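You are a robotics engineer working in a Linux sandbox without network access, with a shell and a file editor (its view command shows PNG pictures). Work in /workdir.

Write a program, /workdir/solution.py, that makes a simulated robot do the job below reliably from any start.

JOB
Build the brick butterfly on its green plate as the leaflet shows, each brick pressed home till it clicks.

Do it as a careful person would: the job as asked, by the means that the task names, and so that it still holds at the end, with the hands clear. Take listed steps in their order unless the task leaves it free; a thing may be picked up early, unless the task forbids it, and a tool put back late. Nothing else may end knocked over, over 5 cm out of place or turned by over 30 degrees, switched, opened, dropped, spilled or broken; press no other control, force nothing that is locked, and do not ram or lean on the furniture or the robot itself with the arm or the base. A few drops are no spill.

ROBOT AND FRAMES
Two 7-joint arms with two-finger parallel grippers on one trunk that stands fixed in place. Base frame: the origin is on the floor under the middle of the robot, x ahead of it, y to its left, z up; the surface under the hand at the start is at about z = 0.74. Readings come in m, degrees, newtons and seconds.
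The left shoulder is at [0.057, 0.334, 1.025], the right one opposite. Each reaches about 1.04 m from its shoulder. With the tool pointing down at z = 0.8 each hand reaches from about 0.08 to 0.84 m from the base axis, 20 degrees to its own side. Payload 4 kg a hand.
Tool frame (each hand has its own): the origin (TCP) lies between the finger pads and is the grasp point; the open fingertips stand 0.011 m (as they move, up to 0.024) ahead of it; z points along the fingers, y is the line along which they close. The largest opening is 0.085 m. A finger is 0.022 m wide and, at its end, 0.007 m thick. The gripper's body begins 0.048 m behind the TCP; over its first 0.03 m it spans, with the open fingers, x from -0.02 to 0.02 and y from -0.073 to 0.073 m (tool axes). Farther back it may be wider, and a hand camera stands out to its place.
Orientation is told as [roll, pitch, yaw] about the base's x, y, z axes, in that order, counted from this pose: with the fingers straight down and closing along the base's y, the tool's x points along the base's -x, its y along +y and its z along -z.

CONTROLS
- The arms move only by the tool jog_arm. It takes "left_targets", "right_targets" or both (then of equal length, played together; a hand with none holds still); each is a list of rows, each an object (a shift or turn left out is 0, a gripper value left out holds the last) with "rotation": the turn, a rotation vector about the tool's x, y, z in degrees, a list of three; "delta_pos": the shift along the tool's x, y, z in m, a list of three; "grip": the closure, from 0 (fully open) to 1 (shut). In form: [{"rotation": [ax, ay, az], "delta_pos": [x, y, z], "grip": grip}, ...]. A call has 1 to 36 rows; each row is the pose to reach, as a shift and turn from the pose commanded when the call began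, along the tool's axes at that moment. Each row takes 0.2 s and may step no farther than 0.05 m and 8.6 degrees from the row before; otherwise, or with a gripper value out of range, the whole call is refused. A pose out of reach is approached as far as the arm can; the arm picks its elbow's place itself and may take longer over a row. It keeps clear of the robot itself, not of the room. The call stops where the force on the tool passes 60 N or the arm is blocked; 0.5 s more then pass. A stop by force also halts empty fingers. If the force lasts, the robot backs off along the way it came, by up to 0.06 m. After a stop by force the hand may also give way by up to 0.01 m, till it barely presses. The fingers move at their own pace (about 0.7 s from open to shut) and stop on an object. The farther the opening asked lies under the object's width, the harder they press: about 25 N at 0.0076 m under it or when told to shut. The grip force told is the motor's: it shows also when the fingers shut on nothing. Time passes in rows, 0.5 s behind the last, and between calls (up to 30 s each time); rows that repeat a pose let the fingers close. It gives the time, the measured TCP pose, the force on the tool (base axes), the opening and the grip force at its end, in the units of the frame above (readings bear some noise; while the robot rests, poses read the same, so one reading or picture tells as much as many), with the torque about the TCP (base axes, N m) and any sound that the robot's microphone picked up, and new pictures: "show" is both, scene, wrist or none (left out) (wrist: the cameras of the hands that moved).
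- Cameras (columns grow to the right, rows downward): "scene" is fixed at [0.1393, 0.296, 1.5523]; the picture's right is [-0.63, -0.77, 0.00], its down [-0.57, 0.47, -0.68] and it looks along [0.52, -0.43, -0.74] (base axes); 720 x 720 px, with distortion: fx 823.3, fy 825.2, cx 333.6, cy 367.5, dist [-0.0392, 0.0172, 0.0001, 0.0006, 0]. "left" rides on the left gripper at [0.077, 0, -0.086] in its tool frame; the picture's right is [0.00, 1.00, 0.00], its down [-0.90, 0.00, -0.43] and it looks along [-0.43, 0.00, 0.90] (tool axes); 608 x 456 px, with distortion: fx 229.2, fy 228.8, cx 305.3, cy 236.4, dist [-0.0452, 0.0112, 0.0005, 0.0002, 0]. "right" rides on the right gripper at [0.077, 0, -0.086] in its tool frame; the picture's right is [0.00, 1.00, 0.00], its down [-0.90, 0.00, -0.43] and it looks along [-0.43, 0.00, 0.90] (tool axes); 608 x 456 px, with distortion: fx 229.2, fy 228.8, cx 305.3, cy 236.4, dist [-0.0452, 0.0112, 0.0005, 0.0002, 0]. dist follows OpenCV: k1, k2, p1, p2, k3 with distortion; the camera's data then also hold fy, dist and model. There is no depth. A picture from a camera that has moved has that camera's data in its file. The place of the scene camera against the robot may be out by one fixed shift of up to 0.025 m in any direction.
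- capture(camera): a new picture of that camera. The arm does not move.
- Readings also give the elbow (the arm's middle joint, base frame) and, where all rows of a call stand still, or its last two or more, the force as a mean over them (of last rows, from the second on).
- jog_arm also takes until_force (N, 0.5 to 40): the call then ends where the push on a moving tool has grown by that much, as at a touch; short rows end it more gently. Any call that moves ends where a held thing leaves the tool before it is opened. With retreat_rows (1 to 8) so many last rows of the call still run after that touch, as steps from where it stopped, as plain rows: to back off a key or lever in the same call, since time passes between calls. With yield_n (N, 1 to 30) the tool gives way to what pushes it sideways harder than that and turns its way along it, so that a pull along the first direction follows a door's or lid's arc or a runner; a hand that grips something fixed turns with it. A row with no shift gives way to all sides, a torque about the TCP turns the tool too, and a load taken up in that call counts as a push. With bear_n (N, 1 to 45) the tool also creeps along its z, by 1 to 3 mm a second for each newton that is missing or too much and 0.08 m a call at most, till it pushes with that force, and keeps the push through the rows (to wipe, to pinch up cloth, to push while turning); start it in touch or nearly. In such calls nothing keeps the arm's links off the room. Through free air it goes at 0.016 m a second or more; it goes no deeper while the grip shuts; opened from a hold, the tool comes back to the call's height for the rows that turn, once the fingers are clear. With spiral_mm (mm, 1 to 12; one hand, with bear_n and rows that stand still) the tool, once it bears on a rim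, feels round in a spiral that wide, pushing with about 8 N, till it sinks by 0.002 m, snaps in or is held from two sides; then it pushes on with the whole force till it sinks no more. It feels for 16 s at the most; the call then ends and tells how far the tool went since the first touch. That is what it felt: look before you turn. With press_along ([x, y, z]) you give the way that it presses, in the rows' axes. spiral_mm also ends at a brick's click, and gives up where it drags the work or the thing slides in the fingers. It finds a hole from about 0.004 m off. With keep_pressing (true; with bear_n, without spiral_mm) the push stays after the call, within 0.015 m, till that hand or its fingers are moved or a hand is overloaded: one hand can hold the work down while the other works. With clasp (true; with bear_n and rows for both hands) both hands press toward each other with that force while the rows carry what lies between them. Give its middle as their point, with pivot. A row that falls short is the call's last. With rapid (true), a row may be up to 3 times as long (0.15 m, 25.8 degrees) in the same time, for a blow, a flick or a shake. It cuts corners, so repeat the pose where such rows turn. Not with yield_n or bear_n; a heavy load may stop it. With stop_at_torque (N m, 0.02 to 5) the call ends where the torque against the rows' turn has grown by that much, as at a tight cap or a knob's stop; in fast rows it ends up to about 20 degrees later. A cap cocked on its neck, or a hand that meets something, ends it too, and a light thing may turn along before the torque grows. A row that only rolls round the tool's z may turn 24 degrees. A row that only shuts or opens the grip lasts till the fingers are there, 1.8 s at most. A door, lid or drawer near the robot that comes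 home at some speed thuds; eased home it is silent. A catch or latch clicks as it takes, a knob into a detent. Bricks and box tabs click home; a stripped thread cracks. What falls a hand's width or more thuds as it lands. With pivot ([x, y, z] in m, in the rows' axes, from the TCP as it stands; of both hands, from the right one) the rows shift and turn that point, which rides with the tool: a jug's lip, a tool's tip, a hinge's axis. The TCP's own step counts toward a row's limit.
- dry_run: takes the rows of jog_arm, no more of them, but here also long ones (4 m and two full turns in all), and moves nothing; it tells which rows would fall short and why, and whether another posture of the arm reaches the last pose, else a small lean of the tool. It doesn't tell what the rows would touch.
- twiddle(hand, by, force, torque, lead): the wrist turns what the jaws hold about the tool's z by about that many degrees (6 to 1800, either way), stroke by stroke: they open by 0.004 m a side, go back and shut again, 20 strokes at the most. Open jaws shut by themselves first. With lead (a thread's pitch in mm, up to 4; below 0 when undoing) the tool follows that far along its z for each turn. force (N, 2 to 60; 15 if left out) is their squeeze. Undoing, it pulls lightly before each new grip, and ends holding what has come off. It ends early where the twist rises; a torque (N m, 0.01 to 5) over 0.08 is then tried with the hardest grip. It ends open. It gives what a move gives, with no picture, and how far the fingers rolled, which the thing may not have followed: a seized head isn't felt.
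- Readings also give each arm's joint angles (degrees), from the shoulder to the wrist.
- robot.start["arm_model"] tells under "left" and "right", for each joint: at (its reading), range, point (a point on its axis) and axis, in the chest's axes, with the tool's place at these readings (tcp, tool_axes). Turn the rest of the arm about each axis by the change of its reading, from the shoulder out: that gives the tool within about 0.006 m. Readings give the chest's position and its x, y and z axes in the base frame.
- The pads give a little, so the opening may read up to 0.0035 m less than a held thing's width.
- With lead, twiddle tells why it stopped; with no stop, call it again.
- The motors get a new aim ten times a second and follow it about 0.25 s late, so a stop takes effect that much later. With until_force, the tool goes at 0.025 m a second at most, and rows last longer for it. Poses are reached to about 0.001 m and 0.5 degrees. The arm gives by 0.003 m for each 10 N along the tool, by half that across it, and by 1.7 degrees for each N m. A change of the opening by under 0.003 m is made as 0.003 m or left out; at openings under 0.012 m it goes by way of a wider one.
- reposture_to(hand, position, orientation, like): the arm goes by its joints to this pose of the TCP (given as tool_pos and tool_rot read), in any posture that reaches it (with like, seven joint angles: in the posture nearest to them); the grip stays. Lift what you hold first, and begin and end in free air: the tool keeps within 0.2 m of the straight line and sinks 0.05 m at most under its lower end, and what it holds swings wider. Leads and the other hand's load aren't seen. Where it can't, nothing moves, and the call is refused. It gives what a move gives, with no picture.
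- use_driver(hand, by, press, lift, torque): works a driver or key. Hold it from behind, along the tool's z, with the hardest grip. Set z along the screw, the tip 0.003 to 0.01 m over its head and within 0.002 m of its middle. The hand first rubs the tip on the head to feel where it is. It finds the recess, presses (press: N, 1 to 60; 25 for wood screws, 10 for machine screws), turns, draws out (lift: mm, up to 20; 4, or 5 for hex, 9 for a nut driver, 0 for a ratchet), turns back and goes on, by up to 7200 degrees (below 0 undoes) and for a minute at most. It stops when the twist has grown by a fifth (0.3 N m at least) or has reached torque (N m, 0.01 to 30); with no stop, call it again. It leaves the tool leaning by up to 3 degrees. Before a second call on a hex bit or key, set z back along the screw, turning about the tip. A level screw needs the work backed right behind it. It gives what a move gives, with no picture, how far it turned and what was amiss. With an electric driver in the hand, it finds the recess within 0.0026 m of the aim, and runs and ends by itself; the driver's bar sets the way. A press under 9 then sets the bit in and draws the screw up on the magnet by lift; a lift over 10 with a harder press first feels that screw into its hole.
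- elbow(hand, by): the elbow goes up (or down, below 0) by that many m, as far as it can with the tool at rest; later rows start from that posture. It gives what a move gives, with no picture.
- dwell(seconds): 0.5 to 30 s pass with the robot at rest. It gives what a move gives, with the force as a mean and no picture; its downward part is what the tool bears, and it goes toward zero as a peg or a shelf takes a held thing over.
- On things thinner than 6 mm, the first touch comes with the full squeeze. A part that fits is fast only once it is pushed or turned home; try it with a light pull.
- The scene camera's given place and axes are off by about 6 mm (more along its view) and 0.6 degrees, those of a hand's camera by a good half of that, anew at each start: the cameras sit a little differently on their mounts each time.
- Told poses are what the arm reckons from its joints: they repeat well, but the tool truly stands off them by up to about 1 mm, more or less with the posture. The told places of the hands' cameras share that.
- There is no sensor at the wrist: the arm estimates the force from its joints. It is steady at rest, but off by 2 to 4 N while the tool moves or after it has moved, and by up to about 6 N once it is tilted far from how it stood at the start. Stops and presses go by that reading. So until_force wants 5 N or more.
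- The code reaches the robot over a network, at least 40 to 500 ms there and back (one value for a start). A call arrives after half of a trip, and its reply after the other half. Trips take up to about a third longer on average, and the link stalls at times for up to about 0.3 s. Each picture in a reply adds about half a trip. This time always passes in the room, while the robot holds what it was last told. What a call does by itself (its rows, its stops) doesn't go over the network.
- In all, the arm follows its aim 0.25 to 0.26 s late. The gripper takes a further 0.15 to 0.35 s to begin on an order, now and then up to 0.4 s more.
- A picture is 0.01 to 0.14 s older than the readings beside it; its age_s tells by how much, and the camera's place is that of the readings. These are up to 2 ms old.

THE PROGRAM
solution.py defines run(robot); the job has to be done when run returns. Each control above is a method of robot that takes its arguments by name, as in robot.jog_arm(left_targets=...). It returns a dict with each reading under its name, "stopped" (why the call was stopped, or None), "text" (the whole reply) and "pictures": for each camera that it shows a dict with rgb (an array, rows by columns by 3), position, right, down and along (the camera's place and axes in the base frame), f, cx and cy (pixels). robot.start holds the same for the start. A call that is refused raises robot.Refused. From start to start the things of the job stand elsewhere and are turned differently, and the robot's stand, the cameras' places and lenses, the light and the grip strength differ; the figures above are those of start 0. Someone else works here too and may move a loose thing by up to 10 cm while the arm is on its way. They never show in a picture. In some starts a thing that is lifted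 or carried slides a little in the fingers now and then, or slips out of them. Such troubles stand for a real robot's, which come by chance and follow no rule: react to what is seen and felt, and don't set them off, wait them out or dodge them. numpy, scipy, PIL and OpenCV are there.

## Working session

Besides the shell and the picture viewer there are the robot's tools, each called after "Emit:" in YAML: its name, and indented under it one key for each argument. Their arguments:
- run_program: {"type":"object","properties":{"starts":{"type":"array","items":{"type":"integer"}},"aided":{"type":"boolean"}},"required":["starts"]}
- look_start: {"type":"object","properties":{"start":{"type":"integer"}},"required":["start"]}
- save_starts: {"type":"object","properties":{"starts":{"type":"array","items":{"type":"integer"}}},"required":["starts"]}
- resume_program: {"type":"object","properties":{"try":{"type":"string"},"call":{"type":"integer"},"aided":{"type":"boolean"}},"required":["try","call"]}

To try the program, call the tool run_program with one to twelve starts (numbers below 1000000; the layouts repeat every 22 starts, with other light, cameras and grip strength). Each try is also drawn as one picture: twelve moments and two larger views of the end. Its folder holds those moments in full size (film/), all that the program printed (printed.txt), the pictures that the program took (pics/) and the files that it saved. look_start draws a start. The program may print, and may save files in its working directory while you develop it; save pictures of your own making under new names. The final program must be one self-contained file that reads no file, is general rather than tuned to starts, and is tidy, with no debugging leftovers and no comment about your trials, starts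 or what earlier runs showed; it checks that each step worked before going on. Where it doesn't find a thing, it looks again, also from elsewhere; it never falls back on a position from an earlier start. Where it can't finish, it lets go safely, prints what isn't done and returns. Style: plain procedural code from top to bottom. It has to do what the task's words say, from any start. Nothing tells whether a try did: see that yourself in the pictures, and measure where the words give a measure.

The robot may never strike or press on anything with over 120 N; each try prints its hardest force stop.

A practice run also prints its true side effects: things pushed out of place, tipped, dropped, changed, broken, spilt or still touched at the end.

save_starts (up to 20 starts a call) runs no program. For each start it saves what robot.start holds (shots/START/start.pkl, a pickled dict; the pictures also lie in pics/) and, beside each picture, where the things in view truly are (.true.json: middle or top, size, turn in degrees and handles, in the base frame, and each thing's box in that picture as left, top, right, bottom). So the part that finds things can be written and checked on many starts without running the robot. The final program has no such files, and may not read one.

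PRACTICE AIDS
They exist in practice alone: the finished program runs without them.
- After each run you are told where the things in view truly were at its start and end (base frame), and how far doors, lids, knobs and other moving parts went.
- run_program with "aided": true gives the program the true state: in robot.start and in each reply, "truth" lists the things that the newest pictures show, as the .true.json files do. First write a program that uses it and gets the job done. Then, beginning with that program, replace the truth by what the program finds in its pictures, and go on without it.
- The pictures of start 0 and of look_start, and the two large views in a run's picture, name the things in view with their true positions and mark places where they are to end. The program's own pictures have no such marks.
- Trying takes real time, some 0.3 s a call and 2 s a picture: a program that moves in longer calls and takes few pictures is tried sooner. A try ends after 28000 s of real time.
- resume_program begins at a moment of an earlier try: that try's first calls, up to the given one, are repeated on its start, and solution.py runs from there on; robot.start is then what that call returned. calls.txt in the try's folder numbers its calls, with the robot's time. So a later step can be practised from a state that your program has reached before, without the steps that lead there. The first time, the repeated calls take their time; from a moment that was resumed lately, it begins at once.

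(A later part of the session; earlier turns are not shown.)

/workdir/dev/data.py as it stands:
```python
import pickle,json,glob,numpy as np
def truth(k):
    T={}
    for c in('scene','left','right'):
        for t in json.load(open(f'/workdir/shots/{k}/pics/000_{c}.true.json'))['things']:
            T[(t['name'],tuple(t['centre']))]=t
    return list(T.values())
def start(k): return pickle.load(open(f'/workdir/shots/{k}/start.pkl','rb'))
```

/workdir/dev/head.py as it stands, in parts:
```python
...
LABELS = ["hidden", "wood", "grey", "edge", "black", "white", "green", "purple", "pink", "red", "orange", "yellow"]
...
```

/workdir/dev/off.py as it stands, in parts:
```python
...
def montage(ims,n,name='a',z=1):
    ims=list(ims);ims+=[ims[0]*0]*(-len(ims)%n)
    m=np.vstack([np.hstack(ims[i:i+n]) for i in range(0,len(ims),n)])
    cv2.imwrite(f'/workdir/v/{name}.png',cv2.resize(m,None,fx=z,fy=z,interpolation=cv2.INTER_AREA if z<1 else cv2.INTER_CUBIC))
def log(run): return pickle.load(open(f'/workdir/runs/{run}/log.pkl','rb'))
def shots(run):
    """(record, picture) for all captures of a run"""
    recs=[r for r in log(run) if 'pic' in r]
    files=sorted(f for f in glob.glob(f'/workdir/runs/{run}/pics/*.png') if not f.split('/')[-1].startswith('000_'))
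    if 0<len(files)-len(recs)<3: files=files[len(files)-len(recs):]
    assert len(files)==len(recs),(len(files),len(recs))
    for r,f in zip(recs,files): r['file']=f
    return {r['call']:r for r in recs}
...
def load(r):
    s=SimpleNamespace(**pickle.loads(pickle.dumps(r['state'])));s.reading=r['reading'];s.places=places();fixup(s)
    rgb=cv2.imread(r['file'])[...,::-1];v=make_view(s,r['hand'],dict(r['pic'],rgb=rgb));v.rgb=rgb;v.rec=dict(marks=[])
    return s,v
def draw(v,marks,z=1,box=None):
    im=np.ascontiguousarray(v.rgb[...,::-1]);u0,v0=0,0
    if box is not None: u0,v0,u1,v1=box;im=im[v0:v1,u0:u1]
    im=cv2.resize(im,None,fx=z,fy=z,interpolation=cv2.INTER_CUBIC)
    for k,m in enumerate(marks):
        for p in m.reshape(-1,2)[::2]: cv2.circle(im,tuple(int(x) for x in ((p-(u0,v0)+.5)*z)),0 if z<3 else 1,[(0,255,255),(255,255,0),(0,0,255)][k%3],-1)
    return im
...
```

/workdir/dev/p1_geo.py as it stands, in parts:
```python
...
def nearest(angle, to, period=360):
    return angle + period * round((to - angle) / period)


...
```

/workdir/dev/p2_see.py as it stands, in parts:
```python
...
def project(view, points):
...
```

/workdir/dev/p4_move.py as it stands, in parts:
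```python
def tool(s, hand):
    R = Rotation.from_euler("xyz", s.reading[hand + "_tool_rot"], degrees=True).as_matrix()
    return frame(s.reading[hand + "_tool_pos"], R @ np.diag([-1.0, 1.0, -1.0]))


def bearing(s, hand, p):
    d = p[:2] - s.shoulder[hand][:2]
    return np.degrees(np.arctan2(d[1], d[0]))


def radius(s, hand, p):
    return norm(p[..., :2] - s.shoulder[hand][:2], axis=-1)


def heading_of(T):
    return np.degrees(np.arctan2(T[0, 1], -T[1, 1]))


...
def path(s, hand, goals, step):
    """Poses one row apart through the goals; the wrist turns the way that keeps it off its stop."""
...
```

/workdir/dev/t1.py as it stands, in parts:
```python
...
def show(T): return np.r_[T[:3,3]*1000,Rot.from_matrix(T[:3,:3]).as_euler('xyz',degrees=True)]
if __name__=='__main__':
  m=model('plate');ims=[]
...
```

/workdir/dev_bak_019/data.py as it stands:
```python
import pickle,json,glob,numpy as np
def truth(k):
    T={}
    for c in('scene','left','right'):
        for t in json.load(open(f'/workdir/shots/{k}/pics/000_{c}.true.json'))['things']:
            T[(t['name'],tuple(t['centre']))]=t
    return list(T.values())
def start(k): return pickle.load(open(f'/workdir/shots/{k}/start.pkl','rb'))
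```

```bash
cd /workdir; grep -h -c SAMPLE runs/022*/out.txt | tr '\n' ' '; for d in runs/022*; do echo "## $d"; grep -E "SAMPLE|    !|result [a-z]| miss|ON TOP|TIPPED" $d/out.txt | cut -c1-150; done
```

```text
6 7 5 8 8 8 8 5 ## runs/022_start1
[66 t141]   PRESS 2x3 [0. 0.] off [ 0.07 -0.05] h 3.0 miss
[77 t159]   ON TOP -0.3 0
[327 t678]     ! right right hand out of reach, approached as far as the arm can: row 4 (row 4: joint 6, 7 at its end (1 is at the shoulder); short by
[328 t679]     ! right right hand out of reach, approached as far as the arm can: row 3 (row 3: joint 6, 7 at its end (1 is at the shoulder); short by
[329 t680]     ! right right hand out of reach, approached as far as the arm can: row 3 (row 3: joint 6, 7 at its end (1 is at the shoulder); short by
[337 t699]     ! right right hand out of reach, approached as far as the arm can: row 3 (row 3: joint 7 at its end (1 is at the shoulder); short by 0.
[338 t700]     ! right right hand out of reach, approached as far as the arm can: row 3 (row 3: joint 7 at its end (1 is at the shoulder); short by 0.
[339 t702]     ! right right hand out of reach, approached as far as the arm can: row 3 (row 3: joint 7 at its end (1 is at the shoulder); short by 0.
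[339 t702] SAMPLE black slope table 569 -495 746 0.77 332 334 336
[340 t703]     ! right right hand out of reach, approached as far as the arm can: row 3 (row 3: joint 7 at its end (1 is at the shoulder); short by 0.
[341 t704]     ! right right hand out of reach, approached as far as the arm can: row 3 (row 3: joint 7 at its end (1 is at the shoulder); short by 0.
[342 t705]     ! right right hand out of reach, approached as far as the arm can: row 3 (row 3: joint 7 at its end (1 is at the shoulder); short by 0.
[345 t712]     ! right right hand out of reach, approached as far as the arm can: row 7 (row 7: joint 7 at its end (1 is at the shoulder); short by 0.
[346 t713]     ! right right hand out of reach, approached as far as the arm can: row 3 (row 3: joint 7 at its end (1 is at the shoulder); short by 0.
[347 t714]     ! right right hand out of reach, approached as far as the arm can: row 3 (row 3: joint 7 at its end (1 is at the shoulder); short by 0.
[371 t772]     ! right right hand out of reach, approached as far as the arm can: row 14 (row 14: joint 7 at its end (1 is at the shoulder); short by 
[372 t773]     ! right right hand out of reach, approached as far as the arm can: row 3 (row 3: joint 7 at its end (1 is at the shoulder); short by 0.
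[373 t775]     ! right right hand out of reach, approached as far as the arm can: row 3 (row 3: joint 7 at its end (1 is at the shoulder); short by 0.
[374 t776]     ! right right hand out of reach, approached as far as the arm can: row 3 (row 3: joint 7 at its end (1 is at the shoulder); short by 0.
[375 t777]     ! right right hand out of reach, approached as far as the arm can: row 3 (row 3: joint 7 at its end (1 is at the shoulder); short by 0.
[376 t778]     ! right right hand out of reach, approached as far as the arm can: row 3 (row 3: joint 7 at its end (1 is at the shoulder); short by 0.
[377 t779]     ! right right hand out of reach, approached as far as the arm can: row 1 (row 1: joint 7 at its end (1 is at the shoulder); short by 0.
[385 t798]     ! right right hand out of reach, approached as far as the arm can: row 4 (row 4: joint 6, 7 at its end (1 is at the shoulder); short by
[386 t799]     ! right right hand out of reach, approached as far as the arm can: row 3 (row 3: joint 6, 7 at its end (1 is at the shoulder); short by
[387 t800]     ! right right hand out of reach, approached as far as the arm can: row 3 (row 3: joint 6, 7 at its end (1 is at the shoulder); short by
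[387 t800] SAMPLE black slope plate 550 -216 815 0.92 380 382 384
[388 t802]     ! right right hand out of reach, approached as far as the arm can: row 3 (row 3: joint 6, 7 at its end (1 is at the shoulder); short by
[389 t804]     ! right right hand out of reach, approached as far as the arm can: row 3 (row 3: joint 6, 7 at its end (1 is at the shoulder); short by
[390 t805]     ! right right hand out of reach, approached as far as the arm can: row 3 (row 3: joint 6, 7 at its end (1 is at the shoulder); short by
[412 t863]     ! right right hand out of reach, approached as far as the arm can: row 12 (row 12: joint 7 at its end (1 is at the shoulder); short by 
[413 t864]     ! right right hand out of reach, approached as far as the arm can: row 3 (row 3: joint 7 at its end (1 is at the shoulder); short by 0.
[414 t865]     ! right right hand out of reach, approached as far as the arm can: row 3 (row 3: joint 7 at its end (1 is at the shoulder); short by 0.
[415 t867]     ! right right hand out of reach, approached as far as the arm can: row 3 (row 3: joint 7 at its end (1 is at the shoulder); short by 0.
[416 t868]     ! right right hand out of reach, approached as far as the arm can: row 3 (row 3: joint 7 at its end (1 is at the shoulder); short by 0.
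[417 t869]     ! right right hand out of reach, approached as far as the arm can: row 3 (row 3: joint 7 at its end (1 is at the shoulder); short by 0.
[422 t883]     ! right right hand out of reach, approached as far as the arm can: row 12 (row 12: joint 7 at its end (1 is at the shoulder); short by 
[423 t885]     ! right right hand out of reach, approached as far as the arm can: row 3 (row 3: joint 7 at its end (1 is at the shoulder); short by 0.
[424 t886]     ! right right hand out of reach, approached as far as the arm can: row 3 (row 3: joint 7 at its end (1 is at the shoulder); short by 0.
[425 t887]     ! right right hand out of reach, approached as far as the arm can: row 3 (row 3: joint 7 at its end (1 is at the shoulder); short by 0.
[426 t888]     ! right right hand out of reach, approached as far as the arm can: row 3 (row 3: joint 7 at its end (1 is at the shoulder); short by 0.
[427 t890]     ! right right hand out of reach, approached as far as the arm can: row 3 (row 3: joint 7 at its end (1 is at the shoulder); short by 0.
[427 t890] SAMPLE black 2x2 table 591 51 755 0.90 419 421
[428 t891]     ! right right hand out of reach, approached as far as the arm can: row 1 (row 1: joint 7 at its end (1 is at the shoulder); short by 0.
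[429 t891]     ! right right hand out of reach, approached as far as the arm can: row 1 (row 1: joint 7 at its end (1 is at the shoulder); short by 0.
[430 t892]     ! right right hand out of reach, approached as far as the arm can: row 1 (row 1: joint 7 at its end (1 is at the shoulder); short by 0.
[436 t908]     ! right right hand out of reach, approached as far as the arm can: row 12 (row 12: joint 7 at its end (1 is at the shoulder); short by 
[437 t909]     ! right right hand out of reach, approached as far as the arm can: row 3 (row 3: joint 7 at its end (1 is at the shoulder); short by 0.
[438 t911]     ! right right hand out of reach, approached as far as the arm can: row 3 (row 3: joint 7 at its end (1 is at the shoulder); short by 0.
[439 t912]     ! right right hand out of reach, approached as far as the arm can: row 3 (row 3: joint 7 at its end (1 is at the shoulder); short by 0.
[440 t913]     ! right right hand out of reach, approached as far as the arm can: row 3 (row 3: joint 7 at its end (1 is at the shoulder); short by 0.
[441 t914]     ! right right hand out of reach, approached as far as the arm can: row 3 (row 3: joint 7 at its end (1 is at the shoulder); short by 0.
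[455 t949]     ! right right hand out of reach, approached as far as the arm can: row 13 (row 13: joint 7 at its end (1 is at the shoulder); short by 
[456 t951]     ! right right hand out of reach, approached as far as the arm can: row 3 (row 3: joint 7 at its end (1 is at the shoulder); short by 0.
[457 t952]     ! right right hand out of reach, approached as far as the arm can: row 3 (row 3: joint 7 at its end (1 is at the shoulder); short by 0.
[458 t953]     ! right right hand out of reach, approached as far as the arm can: row 3 (row 3: joint 7 at its end (1 is at the shoulder); short by 0.
[459 t954]     ! right right hand out of reach, approached as far as the arm can: row 3 (row 3: joint 7 at its end (1 is at the shoulder); short by 0.
[460 t956]     ! right right hand out of reach, approached as far as the arm can: row 3 (row 3: joint 7 at its end (1 is at the shoulder); short by 0.
[465 t967]     ! right right hand out of reach, approached as far as the arm can: row 13 (row 13: joint 7 at its end (1 is at the shoulder); short by 
[466 t968]     ! right right hand out of reach, approached as far as the arm can: row 3 (row 3: joint 7 at its end (1 is at the shoulder); short by 0.
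[467 t969]     ! right right hand out of reach, approached as far as the arm can: row 3 (row 3: joint 7 at its end (1 is at the shoulder); short by 0.
[468 t971]     ! right right hand out of reach, approached as far as the arm can: row 3 (row 3: joint 7 at its end (1 is at the shoulder); short by 0.
[469 t972]     ! right right hand out of reach, approached as far as the arm can: row 3 (row 3: joint 7 at its end (1 is at the shoulder); short by 0.
[470 t973]     ! right right hand out of reach, approached as far as the arm can: row 3 (row 3: joint 7 at its end (1 is at the shoulder); short by 0.
[470 t973] SAMPLE pink 2x2 table 772 -534 755 0.95 462 464
[471 t974]     ! right right hand out of reach, approached as far as the arm can: row 1 (row 1: joint 7 at its end (1 is at the shoulder); short by 0.
[472 t975]     ! right right hand out of reach, approached as far as the arm can: row 1 (row 1: joint 7 at its end (1 is at the shoulder); short by 0.
[473 t976]     ! right right hand out of reach, approached as far as the arm can: row 1 (row 1: joint 7 at its end (1 is at the shoulder); short by 0.
[474 t977]     ! right right hand out of reach, approached as far as the arm can: row 1 (row 1: joint 7 at its end (1 is at the shoulder); short by 0.
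[475 t978]     ! right right hand out of reach, approached as far as the arm can: row 1 (row 1: joint 7 at its end (1 is at the shoulder); short by 0.
[480 t992]     ! right right hand out of reach, approached as far as the arm can: row 14 (row 14: joint 7 at its end (1 is at the shoulder); short by 
[481 t993]     ! right right hand out of reach, approached as far as the arm can: row 3 (row 3: joint 7 at its end (1 is at the shoulder); short by 0.
[482 t995]     ! right right hand out of reach, approached as far as the arm can: row 3 (row 3: joint 7 at its end (1 is at the shoulder); short by 0.
[483 t996]     ! right right hand out of reach, approached as far as the arm can: row 3 (row 3: joint 7 at its end (1 is at the shoulder); short by 0.
[484 t997]     ! right right hand out of reach, approached as far as the arm can: row 3 (row 3: joint 7 at its end (1 is at the shoulder); short by 0.
[485 t998]     ! right right hand out of reach, approached as far as the arm can: row 3 (row 3: joint 7 at its end (1 is at the shoulder); short by 0.
[493 t1017]     ! right heard: thud off 0.5
[499 t1033]     ! right right hand out of reach, approached as far as the arm can: row 14 (row 14: joint 7 at its end (1 is at the shoulder); short by
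[500 t1035]     ! right right hand out of reach, approached as far as the arm can: row 3 (row 3: joint 7 at its end (1 is at the shoulder); short by 0
[501 t1036]     ! right right hand out of reach, approached as far as the arm can: row 3 (row 3: joint 7 at its end (1 is at the shoulder); short by 0
[502 t1037]     ! right right hand out of reach, approached as far as the arm can: row 3 (row 3: joint 6, 7 at its end (1 is at the shoulder); short b
[503 t1038]     ! right right hand out of reach, approached as far as the arm can: row 3 (row 3: joint 6, 7 at its end (1 is at the shoulder); short b
[504 t1040]     ! right right hand out of reach, approached as far as the arm can: row 3 (row 3: joint 6, 7 at its end (1 is at the shoulder); short b
[512 t1058]     ! right right hand out of reach, approached as far as the arm can: row 3 (row 3: joint 7 at its end (1 is at the shoulder); short by 0
[513 t1060]     ! right right hand out of reach, approached as far as the arm can: row 3 (row 3: joint 7 at its end (1 is at the shoulder); short by 0
[514 t1061]     ! right right hand out of reach, approached as far as the arm can: row 3 (row 3: joint 7 at its end (1 is at the shoulder); short by 0
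[514 t1061] SAMPLE white round plate 599 -332 749 0.95 507 509 511
[515 t1062]     ! right right hand out of reach, approached as far as the arm can: row 1 (row 1: joint 7 at its end (1 is at the shoulder); short by 0
[539 t1114]     ! right right hand out of reach, approached as far as the arm can: row 11 (row 11: joint 7 at its end (1 is at the shoulder); short by
[540 t1115]     ! right right hand out of reach, approached as far as the arm can: row 3 (row 3: joint 7 at its end (1 is at the shoulder); short by 0
[541 t1117]     ! right right hand out of reach, approached as far as the arm can: row 3 (row 3: joint 7 at its end (1 is at the shoulder); short by 0
[542 t1118]     ! right right hand out of reach, approached as far as the arm can: row 3 (row 3: joint 7 at its end (1 is at the shoulder); short by 0
[543 t1119]     ! right right hand out of reach, approached as far as the arm can: row 3 (row 3: joint 7 at its end (1 is at the shoulder); short by 0
[544 t1120]     ! right right hand out of reach, approached as far as the arm can: row 3 (row 3: joint 7 at its end (1 is at the shoulder); short by 0
[549 t1131]     ! right right hand out of reach, approached as far as the arm can: row 13 (row 13: joint 7 at its end (1 is at the shoulder); short by
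[550 t1133]     ! right right hand out of reach, approached as far as the arm can: row 3 (row 3: joint 7 at its end (1 is at the shoulder); short by 0
[551 t1134]     ! right right hand out of reach, approached as far as the arm can: row 3 (row 3: joint 7 at its end (1 is at the shoulder); short by 0
[552 t1135]     ! right right hand out of reach, approached as far as the arm can: row 3 (row 3: joint 7 at its end (1 is at the shoulder); short by 0
[553 t1136]     ! right right hand out of reach, approached as far as the arm can: row 3 (row 3: joint 7 at its end (1 is at the shoulder); short by 0
[554 t1138]     ! right right hand out of reach, approached as far as the arm can: row 3 (row 3: joint 7 at its end (1 is at the shoulder); short by 0
[554 t1138] SAMPLE orange slope table 753 -451 746 0.98 546 548
[555 t1138]     ! right right hand out of reach, approached as far as the arm can: row 1 (row 1: joint 7 at its end (1 is at the shoulder); short by 0
[556 t1139]     ! right right hand out of reach, approached as far as the arm can: row 1 (row 1: joint 7 at its end (1 is at the shoulder); short by 0
[557 t1140]     ! right right hand out of reach, approached as far as the arm can: row 1 (row 1: joint 7 at its end (1 is at the shoulder); short by 0
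[558 t1141]     ! right right hand out of reach, approached as far as the arm can: row 1 (row 1: joint 7 at its end (1 is at the shoulder); short by 0
[559 t1142]     ! right right hand out of reach, approached as far as the arm can: row 1 (row 1: joint 7 at its end (1 is at the shoulder); short by 0
< truncated lines 108-446 >
... as far as the arm can: row 3 (row 3: joint 7 at its end (1 is at the shoulder); short by 0
[517 t1094]     ! right right hand out of reach, approached as far as the arm can: row 3 (row 3: joint 7 at its end (1 is at the shoulder); short by 0
[518 t1096]     ! right right hand out of reach, approached as far as the arm can: row 3 (row 3: joint 7 at its end (1 is at the shoulder); short by 0
[518 t1096] SAMPLE red round table 643 -52 759 0.22 510 512
[536 t1136]     ! right heard: thud, thud off 0.4
[545 t1159]     ! right right hand out of reach, approached as far as the arm can: row 3 (row 3: joint 7 at its end (1 is at the shoulder); short by 0
[546 t1160]     ! right right hand out of reach, approached as far as the arm can: row 3 (row 3: joint 7 at its end (1 is at the shoulder); short by 0
[547 t1161]     ! right right hand out of reach, approached as far as the arm can: row 3 (row 3: joint 7 at its end (1 is at the shoulder); short by 0
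[555 t1181]     ! right right hand out of reach, approached as far as the arm can: row 3 (row 3: joint 7 at its end (1 is at the shoulder); short by 0
[556 t1182]     ! right right hand out of reach, approached as far as the arm can: row 3 (row 3: joint 7 at its end (1 is at the shoulder); short by 0
[557 t1184]     ! right right hand out of reach, approached as far as the arm can: row 3 (row 3: joint 7 at its end (1 is at the shoulder); short by 0
[557 t1184] SAMPLE red round table 463 1 765 0.24 550 552 554
[566 t1215]     ! right right hand out of reach, approached as far as the arm can: row 12 (row 12: joint 7 at its end (1 is at the shoulder); short by
[567 t1216]     ! right right hand out of reach, approached as far as the arm can: row 3 (row 3: joint 7 at its end (1 is at the shoulder); short by 0
[568 t1217]     ! right right hand out of reach, approached as far as the arm can: row 3 (row 3: joint 7 at its end (1 is at the shoulder); short by 0
[569 t1219]     ! right right hand out of reach, approached as far as the arm can: row 3 (row 3: joint 7 at its end (1 is at the shoulder); short by 0
[570 t1220]     ! right right hand out of reach, approached as far as the arm can: row 3 (row 3: joint 7 at its end (1 is at the shoulder); short by 0
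[571 t1221]     ! right right hand out of reach, approached as far as the arm can: row 3 (row 3: joint 7 at its end (1 is at the shoulder); short by 0
[607 t1320]     ! right right hand out of reach, approached as far as the arm can: row 14 (row 14: joint 7 at its end (1 is at the shoulder); short by
[608 t1321]     ! right right hand out of reach, approached as far as the arm can: row 3 (row 3: joint 7 at its end (1 is at the shoulder); short by 0
[609 t1323]     ! right right hand out of reach, approached as far as the arm can: row 3 (row 3: joint 7 at its end (1 is at the shoulder); short by 0
[610 t1324]     ! right right hand out of reach, approached as far as the arm can: row 3 (row 3: joint 7 at its end (1 is at the shoulder); short by 0
[611 t1325]     ! right right hand out of reach, approached as far as the arm can: row 3 (row 3: joint 7 at its end (1 is at the shoulder); short by 0
[612 t1327]     ! right right hand out of reach, approached as far as the arm can: row 3 (row 3: joint 7 at its end (1 is at the shoulder); short by 0
[617 t1343]     ! right right hand out of reach, approached as far as the arm can: row 13 (row 13: joint 7 at its end (1 is at the shoulder); short by
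[618 t1344]     ! right right hand out of reach, approached as far as the arm can: row 3 (row 3: joint 7 at its end (1 is at the shoulder); short by 0
[619 t1345]     ! right right hand out of reach, approached as far as the arm can: row 3 (row 3: joint 7 at its end (1 is at the shoulder); short by 0
[620 t1347]     ! right right hand out of reach, approached as far as the arm can: row 3 (row 3: joint 7 at its end (1 is at the shoulder); short by 0
[621 t1348]     ! right right hand out of reach, approached as far as the arm can: row 3 (row 3: joint 7 at its end (1 is at the shoulder); short by 0
[622 t1349]     ! right right hand out of reach, approached as far as the arm can: row 3 (row 3: joint 7 at its end (1 is at the shoulder); short by 0
[622 t1349] SAMPLE white round plate 689 -222 771 0.02 614 616
[623 t1352]     ! right right hand out of reach, approached as far as the arm can: row 3 (row 3: joint 7 at its end (1 is at the shoulder); short by 0
[624 t1353]     ! right right hand out of reach, approached as far as the arm can: row 3 (row 3: joint 7 at its end (1 is at the shoulder); short by 0
[625 t1355]     ! right right hand out of reach, approached as far as the arm can: row 3 (row 3: joint 7 at its end (1 is at the shoulder); short by 0
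[632 t1370]     ! right right hand out of reach, approached as far as the arm can: row 12 (row 12: joint 7 at its end (1 is at the shoulder); short by
[636 t1376]     ! right right hand out of reach, approached as far as the arm can: row 3 (row 3: joint 7 at its end (1 is at the shoulder); short by 0
[638 t1379]     ! right heard: thud off 0.0
[645 t1397]     ! right right hand out of reach, approached as far as the arm can: row 11 (row 11: joint 7 at its end (1 is at the shoulder); short by
[646 t1398]     ! right right hand out of reach, approached as far as the arm can: row 3 (row 3: joint 7 at its end (1 is at the shoulder); short by 0
[647 t1400]     ! right right hand out of reach, approached as far as the arm can: row 3 (row 3: joint 7 at its end (1 is at the shoulder); short by 0
[648 t1401]     ! right right hand out of reach, approached as far as the arm can: row 3 (row 3: joint 7 at its end (1 is at the shoulder); short by 0
[649 t1403]     ! right right hand out of reach, approached as far as the arm can: row 3 (row 3: joint 7 at its end (1 is at the shoulder); short by 0
[650 t1404]     ! right right hand out of reach, approached as far as the arm can: row 3 (row 3: joint 7 at its end (1 is at the shoulder); short by 0
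[655 t1420]     ! right right hand out of reach, approached as far as the arm can: row 15 (row 15: joint 7 at its end (1 is at the shoulder); short by
[656 t1421]     ! right right hand out of reach, approached as far as the arm can: row 3 (row 3: joint 7 at its end (1 is at the shoulder); short by 0
[657 t1423]     ! right right hand out of reach, approached as far as the arm can: row 3 (row 3: joint 7 at its end (1 is at the shoulder); short by 0
[658 t1424]     ! right right hand out of reach, approached as far as the arm can: row 3 (row 3: joint 7 at its end (1 is at the shoulder); short by 0
[659 t1425]     ! right right hand out of reach, approached as far as the arm can: row 3 (row 3: joint 7 at its end (1 is at the shoulder); short by 0
[660 t1427]     ! right right hand out of reach, approached as far as the arm can: row 3 (row 3: joint 7 at its end (1 is at the shoulder); short by 0
[660 t1427] SAMPLE white round table 612 -119 750 0.75 652 654
[674 t1461]     ! right right hand out of reach, approached as far as the arm can: row 13 (row 13: joint 7 at its end (1 is at the shoulder); short by
[675 t1462]     ! right right hand out of reach, approached as far as the arm can: row 3 (row 3: joint 7 at its end (1 is at the shoulder); short by 0
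[676 t1464]     ! right right hand out of reach, approached as far as the arm can: row 3 (row 3: joint 7 at its end (1 is at the shoulder); short by 0
[677 t1465]     ! right right hand out of reach, approached as far as the arm can: row 3 (row 3: joint 7 at its end (1 is at the shoulder); short by 0
[678 t1466]     ! right right hand out of reach, approached as far as the arm can: row 3 (row 3: joint 7 at its end (1 is at the shoulder); short by 0
[679 t1468]     ! right right hand out of reach, approached as far as the arm can: row 3 (row 3: joint 7 at its end (1 is at the shoulder); short by 0
[684 t1483]     ! right right hand out of reach, approached as far as the arm can: row 12 (row 12: joint 7 at its end (1 is at the shoulder); short by
[685 t1484]     ! right right hand out of reach, approached as far as the arm can: row 3 (row 3: joint 7 at its end (1 is at the shoulder); short by 0
[686 t1486]     ! right right hand out of reach, approached as far as the arm can: row 3 (row 3: joint 7 at its end (1 is at the shoulder); short by 0
[687 t1487]     ! right right hand out of reach, approached as far as the arm can: row 3 (row 3: joint 7 at its end (1 is at the shoulder); short by 0
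[688 t1488]     ! right right hand out of reach, approached as far as the arm can: row 3 (row 3: joint 7 at its end (1 is at the shoulder); short by 0
[689 t1490]     ! right right hand out of reach, approached as far as the arm can: row 3 (row 3: joint 7 at its end (1 is at the shoulder); short by 0
[689 t1490] SAMPLE black 2x2 table 586 56 753 0.93 681 683
[690 t1491]     ! right right hand out of reach, approached as far as the arm can: row 1 (row 1: joint 7 at its end (1 is at the shoulder); short by 0
[704 t1527]     ! right right hand out of reach, approached as far as the arm can: row 12 (row 12: joint 7 at its end (1 is at the shoulder); short by
[705 t1528]     ! right right hand out of reach, approached as far as the arm can: row 3 (row 3: joint 7 at its end (1 is at the shoulder); short by 0
[706 t1530]     ! right right hand out of reach, approached as far as the arm can: row 3 (row 3: joint 7 at its end (1 is at the shoulder); short by 0
[707 t1531]     ! right right hand out of reach, approached as far as the arm can: row 3 (row 3: joint 7 at its end (1 is at the shoulder); short by 0
[708 t1532]     ! right right hand out of reach, approached as far as the arm can: row 3 (row 3: joint 7 at its end (1 is at the shoulder); short by 0
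[709 t1534]     ! right right hand out of reach, approached as far as the arm can: row 3 (row 3: joint 7 at its end (1 is at the shoulder); short by 0
[714 t1550]     ! right right hand out of reach, approached as far as the arm can: row 14 (row 14: joint 7 at its end (1 is at the shoulder); short by
[715 t1551]     ! right right hand out of reach, approached as far as the arm can: row 3 (row 3: joint 7 at its end (1 is at the shoulder); short by 0
[716 t1552]     ! right right hand out of reach, approached as far as the arm can: row 3 (row 3: joint 7 at its end (1 is at the shoulder); short by 0
[717 t1554]     ! right right hand out of reach, approached as far as the arm can: row 3 (row 3: joint 7 at its end (1 is at the shoulder); short by 0
[718 t1555]     ! right right hand out of reach, approached as far as the arm can: row 3 (row 3: joint 7 at its end (1 is at the shoulder); short by 0
[719 t1556]     ! right right hand out of reach, approached as far as the arm can: row 3 (row 3: joint 7 at its end (1 is at the shoulder); short by 0
[719 t1556] SAMPLE black slope plate 650 -119 756 0.59 711 713
## runs/022_start8
[364 t787] result askew
[408 t877]   PRESS 2x2 [0. 0.] off [ 0.3  -0.35] h 4.6 miss
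[465 t1003]     ! right right hand out of reach, approached as far as the arm can: row 13 (row 13: joint 7 at its end (1 is at the shoulder); short by
[466 t1005]     ! right right hand out of reach, approached as far as the arm can: row 3 (row 3: joint 7 at its end (1 is at the shoulder); short by 0
[467 t1006]     ! right right hand out of reach, approached as far as the arm can: row 3 (row 3: joint 7 at its end (1 is at the shoulder); short by 0
[468 t1008]     ! right right hand out of reach, approached as far as the arm can: row 3 (row 3: joint 7 at its end (1 is at the shoulder); short by 0
[469 t1009]     ! right right hand out of reach, approached as far as the arm can: row 3 (row 3: joint 7 at its end (1 is at the shoulder); short by 0
[470 t1010]     ! right right hand out of reach, approached as far as the arm can: row 3 (row 3: joint 7 at its end (1 is at the shoulder); short by 0
[476 t1027]     ! right right hand out of reach, approached as far as the arm can: row 3 (row 3: joint 7 at its end (1 is at the shoulder); short by 0
[477 t1029]     ! right right hand out of reach, approached as far as the arm can: row 3 (row 3: joint 7 at its end (1 is at the shoulder); short by 0
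[478 t1030]     ! right right hand out of reach, approached as far as the arm can: row 3 (row 3: joint 7 at its end (1 is at the shoulder); short by 0
[479 t1032]     ! right right hand out of reach, approached as far as the arm can: row 3 (row 3: joint 7 at its end (1 is at the shoulder); short by 0
[480 t1033]     ! right right hand out of reach, approached as far as the arm can: row 3 (row 3: joint 7 at its end (1 is at the shoulder); short by 0
[481 t1034]     ! right right hand out of reach, approached as far as the arm can: row 3 (row 3: joint 7 at its end (1 is at the shoulder); short by 0
[485 t1044] SAMPLE red round table 563 7 750 0.77 483 485
[508 t1107]     ! right right hand out of reach, approached as far as the arm can: row 11 (row 11: joint 7 at its end (1 is at the shoulder); short by
[509 t1109]     ! right right hand out of reach, approached as far as the arm can: row 3 (row 3: joint 7 at its end (1 is at the shoulder); short by 0
[510 t1110]     ! right right hand out of reach, approached as far as the arm can: row 3 (row 3: joint 7 at its end (1 is at the shoulder); short by 0
[511 t1112]     ! right right hand out of reach, approached as far as the arm can: row 3 (row 3: joint 7 at its end (1 is at the shoulder); short by 0
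[512 t1113]     ! right right hand out of reach, approached as far as the arm can: row 3 (row 3: joint 7 at its end (1 is at the shoulder); short by 0
[513 t1114]     ! right right hand out of reach, approached as far as the arm can: row 3 (row 3: joint 7 at its end (1 is at the shoulder); short by 0
[519 t1131]     ! right right hand out of reach, approached as far as the arm can: row 2 (row 2: joint 7 at its end (1 is at the shoulder); short by 0
[520 t1133]     ! right right hand out of reach, approached as far as the arm can: row 3 (row 3: joint 7 at its end (1 is at the shoulder); short by 0
[521 t1134]     ! right right hand out of reach, approached as far as the arm can: row 3 (row 3: joint 7 at its end (1 is at the shoulder); short by 0
[522 t1135]     ! right right hand out of reach, approached as far as the arm can: row 3 (row 3: joint 7 at its end (1 is at the shoulder); short by 0
[523 t1137]     ! right right hand out of reach, approached as far as the arm can: row 3 (row 3: joint 7 at its end (1 is at the shoulder); short by 0
[524 t1138]     ! right right hand out of reach, approached as far as the arm can: row 3 (row 3: joint 7 at its end (1 is at the shoulder); short by 0
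[528 t1148] SAMPLE white round plate 676 -236 765 0.61 526 528
[546 t1190]     ! right heard: thud, thud off 0.2
[564 t1241] SAMPLE red round table 562 5 753 0.71 558 560 562 564
[591 t1317] SAMPLE black slope table 624 -299 765 -0.80 585 587 589 591
[629 t1424] SAMPLE white round plate 580 -255 750 0.89 623 625 627 629
```

```bash
cd /workdir/dev
python - <<'E'
from off import *
import pickle
st=pickle.load(open(sorted(glob.glob('/workdir/shots/*/start.pkl'))[0],'rb'))
print(st['arm_model']['right']['range'], st['arm_model']['left']['range'])
L=log('022_start1');s=SimpleNamespace(**[r for r in L if 'pic' in r][-1]['state'])
for r in L:
    if 318<=r['call']<=350 or 408<=r['call']<=433:
        s.reading=r['reading'];h=r['hand'];T=tool(s,h)
        print(r['call'],'P' if 'pic' in r else ' ',(T[:3,3]*1000).round(),'rel %.0f lean %.0f'%(nearest(heading_of(T)-bearing(s,h,T[:3,3]),0),np.degrees(np.arccos(-T[2,2]))),np.array(r['reading'][h+'_joint angles']).round().astype(int),np.array(r['reading'][h+'_elbow']))
E
```

```text
[[-175.0, 175.0], [-126.0, 126.0], [-175.0, 175.0], [2.0, 145.0], [-175.0, 175.0], [-117.0, 117.0], [-175.0, 175.0]] [[-175.0, 175.0], [-126.0, 126.0], [-175.0, 175.0], [2.0, 145.0], [-175.0, 175.0], [-117.0, 117.0], [-175.0, 175.0]]
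318   [ 538. -443.  819.] rel -0 lean 55 [-46  62 -44 145 -16 -75  40] [ 0.31 -0.6   1.23]
319   [ 538. -443.  819.] rel -0 lean 55 [-46  62 -44 145 -16 -75  40] [ 0.31 -0.6   1.23]
320   [ 538. -443.  849.] rel -0 lean 55 [-48  56 -48 145 -20 -70  41] [ 0.29 -0.59  1.27]
321   [ 521. -454.  878.] rel -133 lean 0 [ -46   45  -54   93 -140  -63   14] [ 0.26 -0.55  1.33]
322 P [ 521. -454.  878.] rel -133 lean 0 [ -46   45  -54   93 -140  -63   14] [ 0.26 -0.55  1.33]
323   [ 548. -460.  878.] rel -43 lean 0 [ -50   57  -72   87 -124  -76   95] [ 0.28 -0.61  1.26]
324 P [ 548. -460.  878.] rel -43 lean 0 [ -50   57  -72   87 -124  -76   95] [ 0.28 -0.61  1.26]
325   [ 554. -432.  878.] rel 43 lean 0 [ -49   66  -86   88 -114  -87  175] [ 0.3  -0.62  1.2 ]
326 P [ 554. -432.  878.] rel 43 lean 0 [ -49   66  -86   88 -114  -87  175] [ 0.3  -0.62  1.2 ]
327   [ 551. -432.  878.] rel 51 lean 0 [ -43   89 -117   88  -90 -117  175] [ 0.36 -0.63  1.04]
328   [ 551. -432.  878.] rel 52 lean 0 [ -43   89 -117   88  -91 -117  175] [ 0.36 -0.63  1.04]
329   [ 551. -432.  878.] rel 52 lean 0 [ -43   89 -117   88  -91 -117  175] [ 0.36 -0.63  1.04]
330   [ 551. -493.  852.] rel -103 lean 0 [ -54   70  -85   86 -110  -86   28] [ 0.28 -0.66  1.17]
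331   [ 552. -503.  811.] rel -133 lean 0 [ -54   71  -79   88 -110  -80   -2] [ 0.28 -0.66  1.17]
332 P [ 552. -503.  811.] rel -133 lean 0 [ -54   71  -79   88 -110  -80   -2] [ 0.28 -0.66  1.17]
333   [ 579. -512.  811.] rel -43 lean 0 [ -52   78  -88   81 -102  -90   90] [ 0.3  -0.66  1.12]
334 P [ 579. -512.  811.] rel -43 lean 0 [ -52   78  -88   81 -102  -90   90] [ 0.3  -0.66  1.12]
335   [ 587. -485.  811.] rel 44 lean 0 [ -48   86 -100   81  -92 -100  175] [ 0.33 -0.65  1.06]
336 P [ 587. -485.  811.] rel 44 lean 0 [ -48   86 -100   81  -92 -100  175] [ 0.33 -0.65  1.06]
337   [ 586. -486.  848.] rel 44 lean 0 [ -46   89 -112   79  -86 -112  175] [ 0.34 -0.64  1.03]
338   [ 586. -486.  848.] rel 44 lean 0 [ -46   89 -111   79  -87 -111  175] [ 0.34 -0.64  1.04]
339   [ 587. -486.  849.] rel 44 lean 0 [ -47   88 -109   79  -89 -109  175] [ 0.34 -0.64  1.05]
340   [ 586. -486.  848.] rel 44 lean 0 [ -47   88 -109   79  -89 -109  175] [ 0.34 -0.64  1.05]
341   [ 586. -486.  849.] rel 44 lean 0 [ -47   88 -109   79  -89 -109  175] [ 0.34 -0.64  1.05]
342   [ 586. -486.  849.] rel 44 lean 0 [ -47   88 -109   79  -89 -109  175] [ 0.34 -0.64  1.05]
343   [ 668. -577.  816.] rel -0 lean 0 [-42  84 -97  50 -90 -99 150] [ 0.36 -0.62  1.07]
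344 P [ 668. -577.  816.] rel -0 lean 0 [-42  84 -97  50 -90 -99 150] [ 0.36 -0.62  1.07]
345   [ 673. -550.  844.] rel 25 lean 0 [ -40   83 -100   50  -88 -102  175] [ 0.37 -0.61  1.08]
346   [ 673. -550.  844.] rel 25 lean 0 [ -40   83 -100   50  -88 -102  175] [ 0.37 -0.61  1.08]
347   [ 673. -550.  844.] rel 25 lean 0 [ -40   83 -100   50  -88 -102  175] [ 0.37 -0.61  1.08]
348   [ 670. -577.  816.] rel 0 lean 0 [ -42   85  -99   50  -87 -100  150] [ 0.36 -0.62  1.06]
349 P [ 670. -577.  816.] rel 0 lean 0 [ -42   85  -99   50  -87 -100  150] [ 0.36 -0.62  1.06]
350   [ 688. -577.  795.] rel -68 lean 25 [-34  84 -84  58 -76 -98  69] [ 0.4  -0.57  1.08]
408   [574.  17. 878.] rel -134 lean 0 [  10   76  -90   58 -102  -98   12] [ 0.46 -0.27  1.14]
409 P [574.  17. 878.] rel -134 lean 0 [  10   76  -90   58 -102  -98   12] [ 0.46 -0.27  1.14]
410   [597.  33. 878.] rel -44 lean 0 [  14   78  -93   48  -97 -101  107] [ 0.46 -0.24  1.12]
411 P [597.  33. 878.] rel -44 lean 0 [  14   78  -93   48  -97 -101  107] [ 0.46 -0.24  1.12]
412   [584.  51. 878.] rel 25 lean 0 [  17   82 -104   48  -87 -106  176] [ 0.46 -0.22  1.09]
413   [584.  50. 877.] rel 25 lean 0 [  17   82 -107   49  -85 -107  175] [ 0.46 -0.22  1.09]
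414   [584.  50. 877.] rel 25 lean 0 [  17   82 -107   49  -85 -107  175] [ 0.46 -0.22  1.09]
415   [584.  50. 877.] rel 25 lean 0 [  17   82 -107   49  -85 -107  175] [ 0.46 -0.22  1.09]
416   [584.  50. 877.] rel 25 lean 0 [  17   82 -107   49  -85 -107  175] [ 0.46 -0.22  1.09]
417   [584.  50. 877.] rel 25 lean 0 [  17   82 -107   49  -85 -107  175] [ 0.46 -0.22  1.09]
418   [588.  31. 820.] rel -134 lean 0 [ 12  83 -95  56 -92 -98  13] [ 0.47 -0.26  1.08]
419 P [588.  31. 820.] rel -134 lean 0 [ 12  83 -95  56 -92 -98  13] [ 0.47 -0.26  1.08]
420   [611.  47. 820.] rel -44 lean 0 [ 16  84 -96  46 -91 -98 109] [ 0.47 -0.23  1.08]
421 P [611.  47. 820.] rel -44 lean 0 [ 16  84 -96  46 -91 -98 109] [ 0.47 -0.23  1.08]
422   [598.  64. 856.] rel 22 lean 0 [  19   83 -103   43  -85 -104  176] [ 0.46 -0.2   1.08]
423   [598.  64. 858.] rel 22 lean 0 [  19   83 -103   43  -85 -104  176] [ 0.46 -0.21  1.08]
424   [598.  64. 858.] rel 22 lean 0 [  19   83 -103   43  -85 -104  176] [ 0.46 -0.21  1.08]
425   [598.  62. 858.] rel 22 lean 0 [  19   83 -105   44  -84 -105  176] [ 0.46 -0.21  1.08]
426   [598.  61. 857.] rel 22 lean 0 [  19   83 -105   44  -84 -105  175] [ 0.46 -0.21  1.08]
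427   [599.  60. 856.] rel 22 lean 0 [  19   84 -105   44  -84 -105  176] [ 0.46 -0.21  1.08]
428   [598.  59. 866.] rel 22 lean 0 [  18   81  -99   44  -90 -103  175] [ 0.46 -0.21  1.1 ]
429   [598.  58. 875.] rel 22 lean 0 [  18   80  -99   44  -90 -103  175] [ 0.46 -0.21  1.1 ]
430   [598.  57. 885.] rel 21 lean 0 [  18   79 -100   43  -90 -104  175] [ 0.45 -0.21  1.11]
431   [ 673. -319.  872.] rel -109 lean 0 [ -24   76  -92   60 -101  -98   36] [ 0.43 -0.51  1.13]
432   [ 687. -391.  816.] rel -134 lean 0 [-29  81 -89  58 -99 -94  12] [ 0.41 -0.54  1.1 ]
433 P [ 687. -391.  816.] rel -134 lean 0 [-29  81 -89  58 -99 -94  12] [ 0.41 -0.54  1.1 ]
```

```bash
cd /workdir/dev; python - <<'E'
from off import *
import pickle,os
st=pickle.load(open(sorted(glob.glob('/workdir/shots/*/start.pkl'))[0],'rb'))
m=st['arm_model']['right'];print({k:np.array(v).round(3).tolist() for k,v in m.items() if k!='range'})
for d in sorted(glob.glob('/workdir/runs/022*')):
    L=log(os.path.basename(d));s=SimpleNamespace(**[r for r in L if 'pic' in r][-1]['state']);fl=False;last=None
    for r in L:
        if 'pic' in r: continue
        s.reading=r['reading'];h=r['hand'];T=tool(s,h);J=np.array(r['reading'][h+'_joint angles']).round().astype(int)
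        lean=np.degrees(np.arccos(-T[2,2]));rel=nearest(heading_of(T)-bearing(s,h,T[:3,3]),0)
        key=(round(lean/5),round(rel/10),h)
        if not fl and lean>40 and key!=last: print(d[-7:],r['call'],h,'r %.2f z %.2f rel %.0f lean %.0f'%(radius(s,h,T[:3,3]),T[2,3],rel,lean),J)
        last=key
        if lean<10 and J[5]<0 and not fl: fl=True;print('   FLIPPED',r['call'])
E
```

```text
Traceback (most recent call last):
  File "<stdin>", line 4, in <module>
numpy._core._exceptions._UFuncOutputCastingError: Cannot cast ufunc 'multiply' output from dtype('float64') to dtype('bool') with casting rule 'same_kind'
```

```bash
cd /workdir/dev; python - <<'E'
from off import *
import pickle,os
st=pickle.load(open(sorted(glob.glob('/workdir/shots/*/start.pkl'))[0],'rb'))
m=st['arm_model']['right'];print({k:v for k,v in m.items() if k!='range'})
for d in sorted(glob.glob('/workdir/runs/022*')):
    L=log(os.path.basename(d));s=SimpleNamespace(**[r for r in L if 'pic' in r][-1]['state']);fl=False;last=None
    for r in L:
        if 'pic' in r: continue
        s.reading=r['reading'];h=r['hand'];T=tool(s,h);J=np.array(r['reading'][h+'_joint angles']).round().astype(int)
        lean=np.degrees(np.arccos(-T[2,2]));rel=nearest(heading_of(T)-bearing(s,h,T[:3,3]),0)
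        key=(round(lean/5),round(rel/10),h)
        if not fl and lean>40 and key!=last: print(d[-7:],r['call'],h,'r %.2f z %.2f rel %.0f lean %.0f'%(radius(s,h,T[:3,3]),T[2,3],rel,lean),J)
        last=key
        if lean<10 and J[5]<0 and not fl: fl=True;print('   FLIPPED',r['call'])
E
```

```text
{'at': [1.11, 31.83, -36.69, 73.68, 18.72, 80.41, 143.28], 'point': [[0.06, -0.33, -0.1284], [0.0601, -0.3354, 0.0], [0.1712, -0.3396, 0.1787], [0.2788, -0.3324, 0.3595], [0.4403, -0.2046, 0.3266], [0.5239, -0.1421, 0.3089], [0.5239, -0.1422, 0.1415]], 'axis': [[0.0, 0.0, 1.0], [-0.0193, 0.9998, 0.0], [-0.5274, -0.0102, -0.8496], [-0.523, 0.7919, 0.3152], [-0.7908, -0.5888, 0.1672], [-0.5974, 0.802, -0.0013], [-0.0003, 0.0014, 1.0]], 'slides': [False, False, False, False, False, False, False], 'tcp': [0.524, -0.1424, -0.0006], 'tool_axes': [[-1.0, 0.0006, -0.0003], [0.0006, 1.0, -0.0014], [0.0003, -0.0014, -1.0]]}
_start1 318 right r 0.49 z 0.82 rel -0 lean 55 [-46  62 -44 145 -16 -75  40]
   FLIPPED 321
start10 82 right r 0.88 z 0.79 rel -3 lean 45 [ 25  69  -5  52  22  15 -20]
start10 209 right r 0.80 z 0.81 rel -56 lean 45 [ 34  78  50  40  -6  54 -73]
start10 215 right r 0.80 z 0.81 rel 56 lean 45 [-25  84 -65  35  25  58  68]
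start10 489 right r 0.56 z 0.84 rel 5 lean 45 [ -5  38  -8 127   5 -29   5]
start10 545 right r 0.68 z 0.84 rel -19 lean 55 [ 14  49  -4 107 -44 -37  23]
   FLIPPED 548<stdin>:10: RuntimeWarning: invalid value encountered in arccos
Traceback (most recent call last):
  File "<stdin>", line 11, in <module>
ValueError: cannot convert float NaN to integer
```

```bash
cd /workdir/dev; cat > samp.py <<'E'
from off import *
import os,re
def samples(pat='022*'):
    out=[]
    for d in sorted(glob.glob('/workdir/runs/'+pat)):
        run=os.path.basename(d);sh=None
        for l in open(d+'/out.txt'):
            if 'SAMPLE' not in l: continue
            sh=sh or shots(run);w=l.split('SAMPLE')[1].split()
            recs=[sh[int(c)] for c in w[7:]]
            if len(recs)<2: continue
            spot=np.array(w[3:6],float)/1000
            t=recs[0]['truth'];t=t['things'] if isinstance(t,dict) else t
            t=[k for k in t if k['name'].startswith(w[0]) and norm(np.array(k['centre'])-spot)<.03]
            t=min(t,key=lambda k:norm(np.array(k['centre'])-spot)) if t else None
            out.append(SimpleNamespace(run=run,colour=LABELS.index(w[0]),kind=w[1],where=w[2],spot=spot,clear=float(w[6]),recs=recs,truth=t))
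    return out
def crop(v,p,marks=[],h=40,z=2):
    u,w=project(v,p).astype(int);u=np.clip(u,h,608-h);w=np.clip(w,h,456-h)
    return draw(v,marks,z,(u-h,w-h,u+h,w+h))
if __name__=='__main__':
    S=samples();ims=[]
    for i,x in enumerate(S):
        s,v=load(x.recs[0]);im=crop(v,x.spot,h=45)
        cv2.putText(im,'%d %s'%(i,x.truth['tilt'] if x.truth else '?'),(2,14),0,.5,(255,255,255),1);ims.append(im)
        print(i,x.run[9:],LABELS[x.colour],x.kind,x.where[0],len(x.recs),x.clear,x.truth and (x.truth['tilt'],(np.array(x.truth['centre'])-x.spot).round(3)*1000),end=' ; ')
    montage(ims,9)
E
python samp.py
```

```text
0 1 black slope t 3 0.77 None ; 1 1 black slope p 3 0.92 None ; 2 1 black 2x2 t 2 0.9 (90, array([ 2., -2.,  1.])) ; 3 1 pink 2x2 t 2 0.95 (0, array([ 1.,  2., -3.])) ; 4 1 white round p 3 0.95 None ; 5 1 orange slope t 2 0.98 (0, array([1., 1., 6.])) ; 6 10 red round t 4 0.87 None ; 7 10 white round p 4 0.77 (93, array([ 2.,  0., -3.])) ; 8 10 yellow 2x2 t 2 0.88 (180, array([5., 0., 6.])) ; 9 10 black slope t 2 0.97 None ; 10 10 black slope t 2 -0.63 None ; 11 10 white round t 2 -0.34 None ; 12 12 white round p 4 0.59 None ; 13 12 red round t 4 0.81 None ; 14 12 white round t 4 0.9 None ; 15 12 red round p 4 0.26 None ; 16 2 black slope t 3 -0.65 None ; 17 2 black slope p 4 0.89 None ; 18 2 white round t 4 0.63 None ; 19 2 yellow 2x2 t 4 0.87 (180, array([8., 1., 5.])) ; 20 2 black 2x2 p 4 0.84 (90, array([0., 1., 0.])) ; 21 2 white round t 4 0.6 None ; 22 2 red round t 4 0.85 None ; 23 2 red round p 4 0.03 None ; 24 4 black slope t 3 0.9 None ; 25 4 black 2x2 p 4 0.65 (51, array([ 6.,  0., -2.])) ; 26 4 purple 2x3 t 4 -0.19 None ; 27 4 purple 2x3 t 4 0.85 (0, array([-3.,  9.,  2.])) ; 28 4 black slope p 4 0.74 None ; 29 4 orange 2x2 t 4 0.98 (0, array([-1.,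 -1.,  2.])) ; 30 4 purple 2x3 t 4 0.9 None ; 31 4 red round p 4 0.8 None ; 32 5 black slope t 4 0.69 (0, array([10.,  2., -4.])) ; 33 5 black 2x2 p 4 0.85 (0, array([-7.,  0., -6.])) ; 34 5 red round t 4 0.72 None ; 35 5 yellow 2x2 t 4 0.87 (0, array([6., 0., 6.])) ; 36 5 red round p 4 0.69 None ; 37 5 white round t 2 0.82 None ; 38 5 black slope t 2 0.67 None ; 39 5 white round p 2 0.94 None ; 40 7 black slope t 2 0.02 (140, array([ -4., -17.,  -1.])) ; 41 7 yellow 2x2 p 2 0.92 None ; 42 7 red round t 2 0.22 None ; 43 7 red round t 3 0.24 None ; 44 7 white round p 2 0.02 None ; 45 7 white round t 2 0.75 None ; 46 7 black 2x2 t 2 0.93 (0, array([ 0.,  0., -1.])) ; 47 7 black slope p 2 0.59 None ; 48 8 red round t 2 0.77 None ; 49 8 white round p 2 0.61 None ; 50 8 red round t 4 0.71 None ; 51 8 black slope t 4 -0.8 None ; 52 8 white round p 4 0.89 None ; 
```

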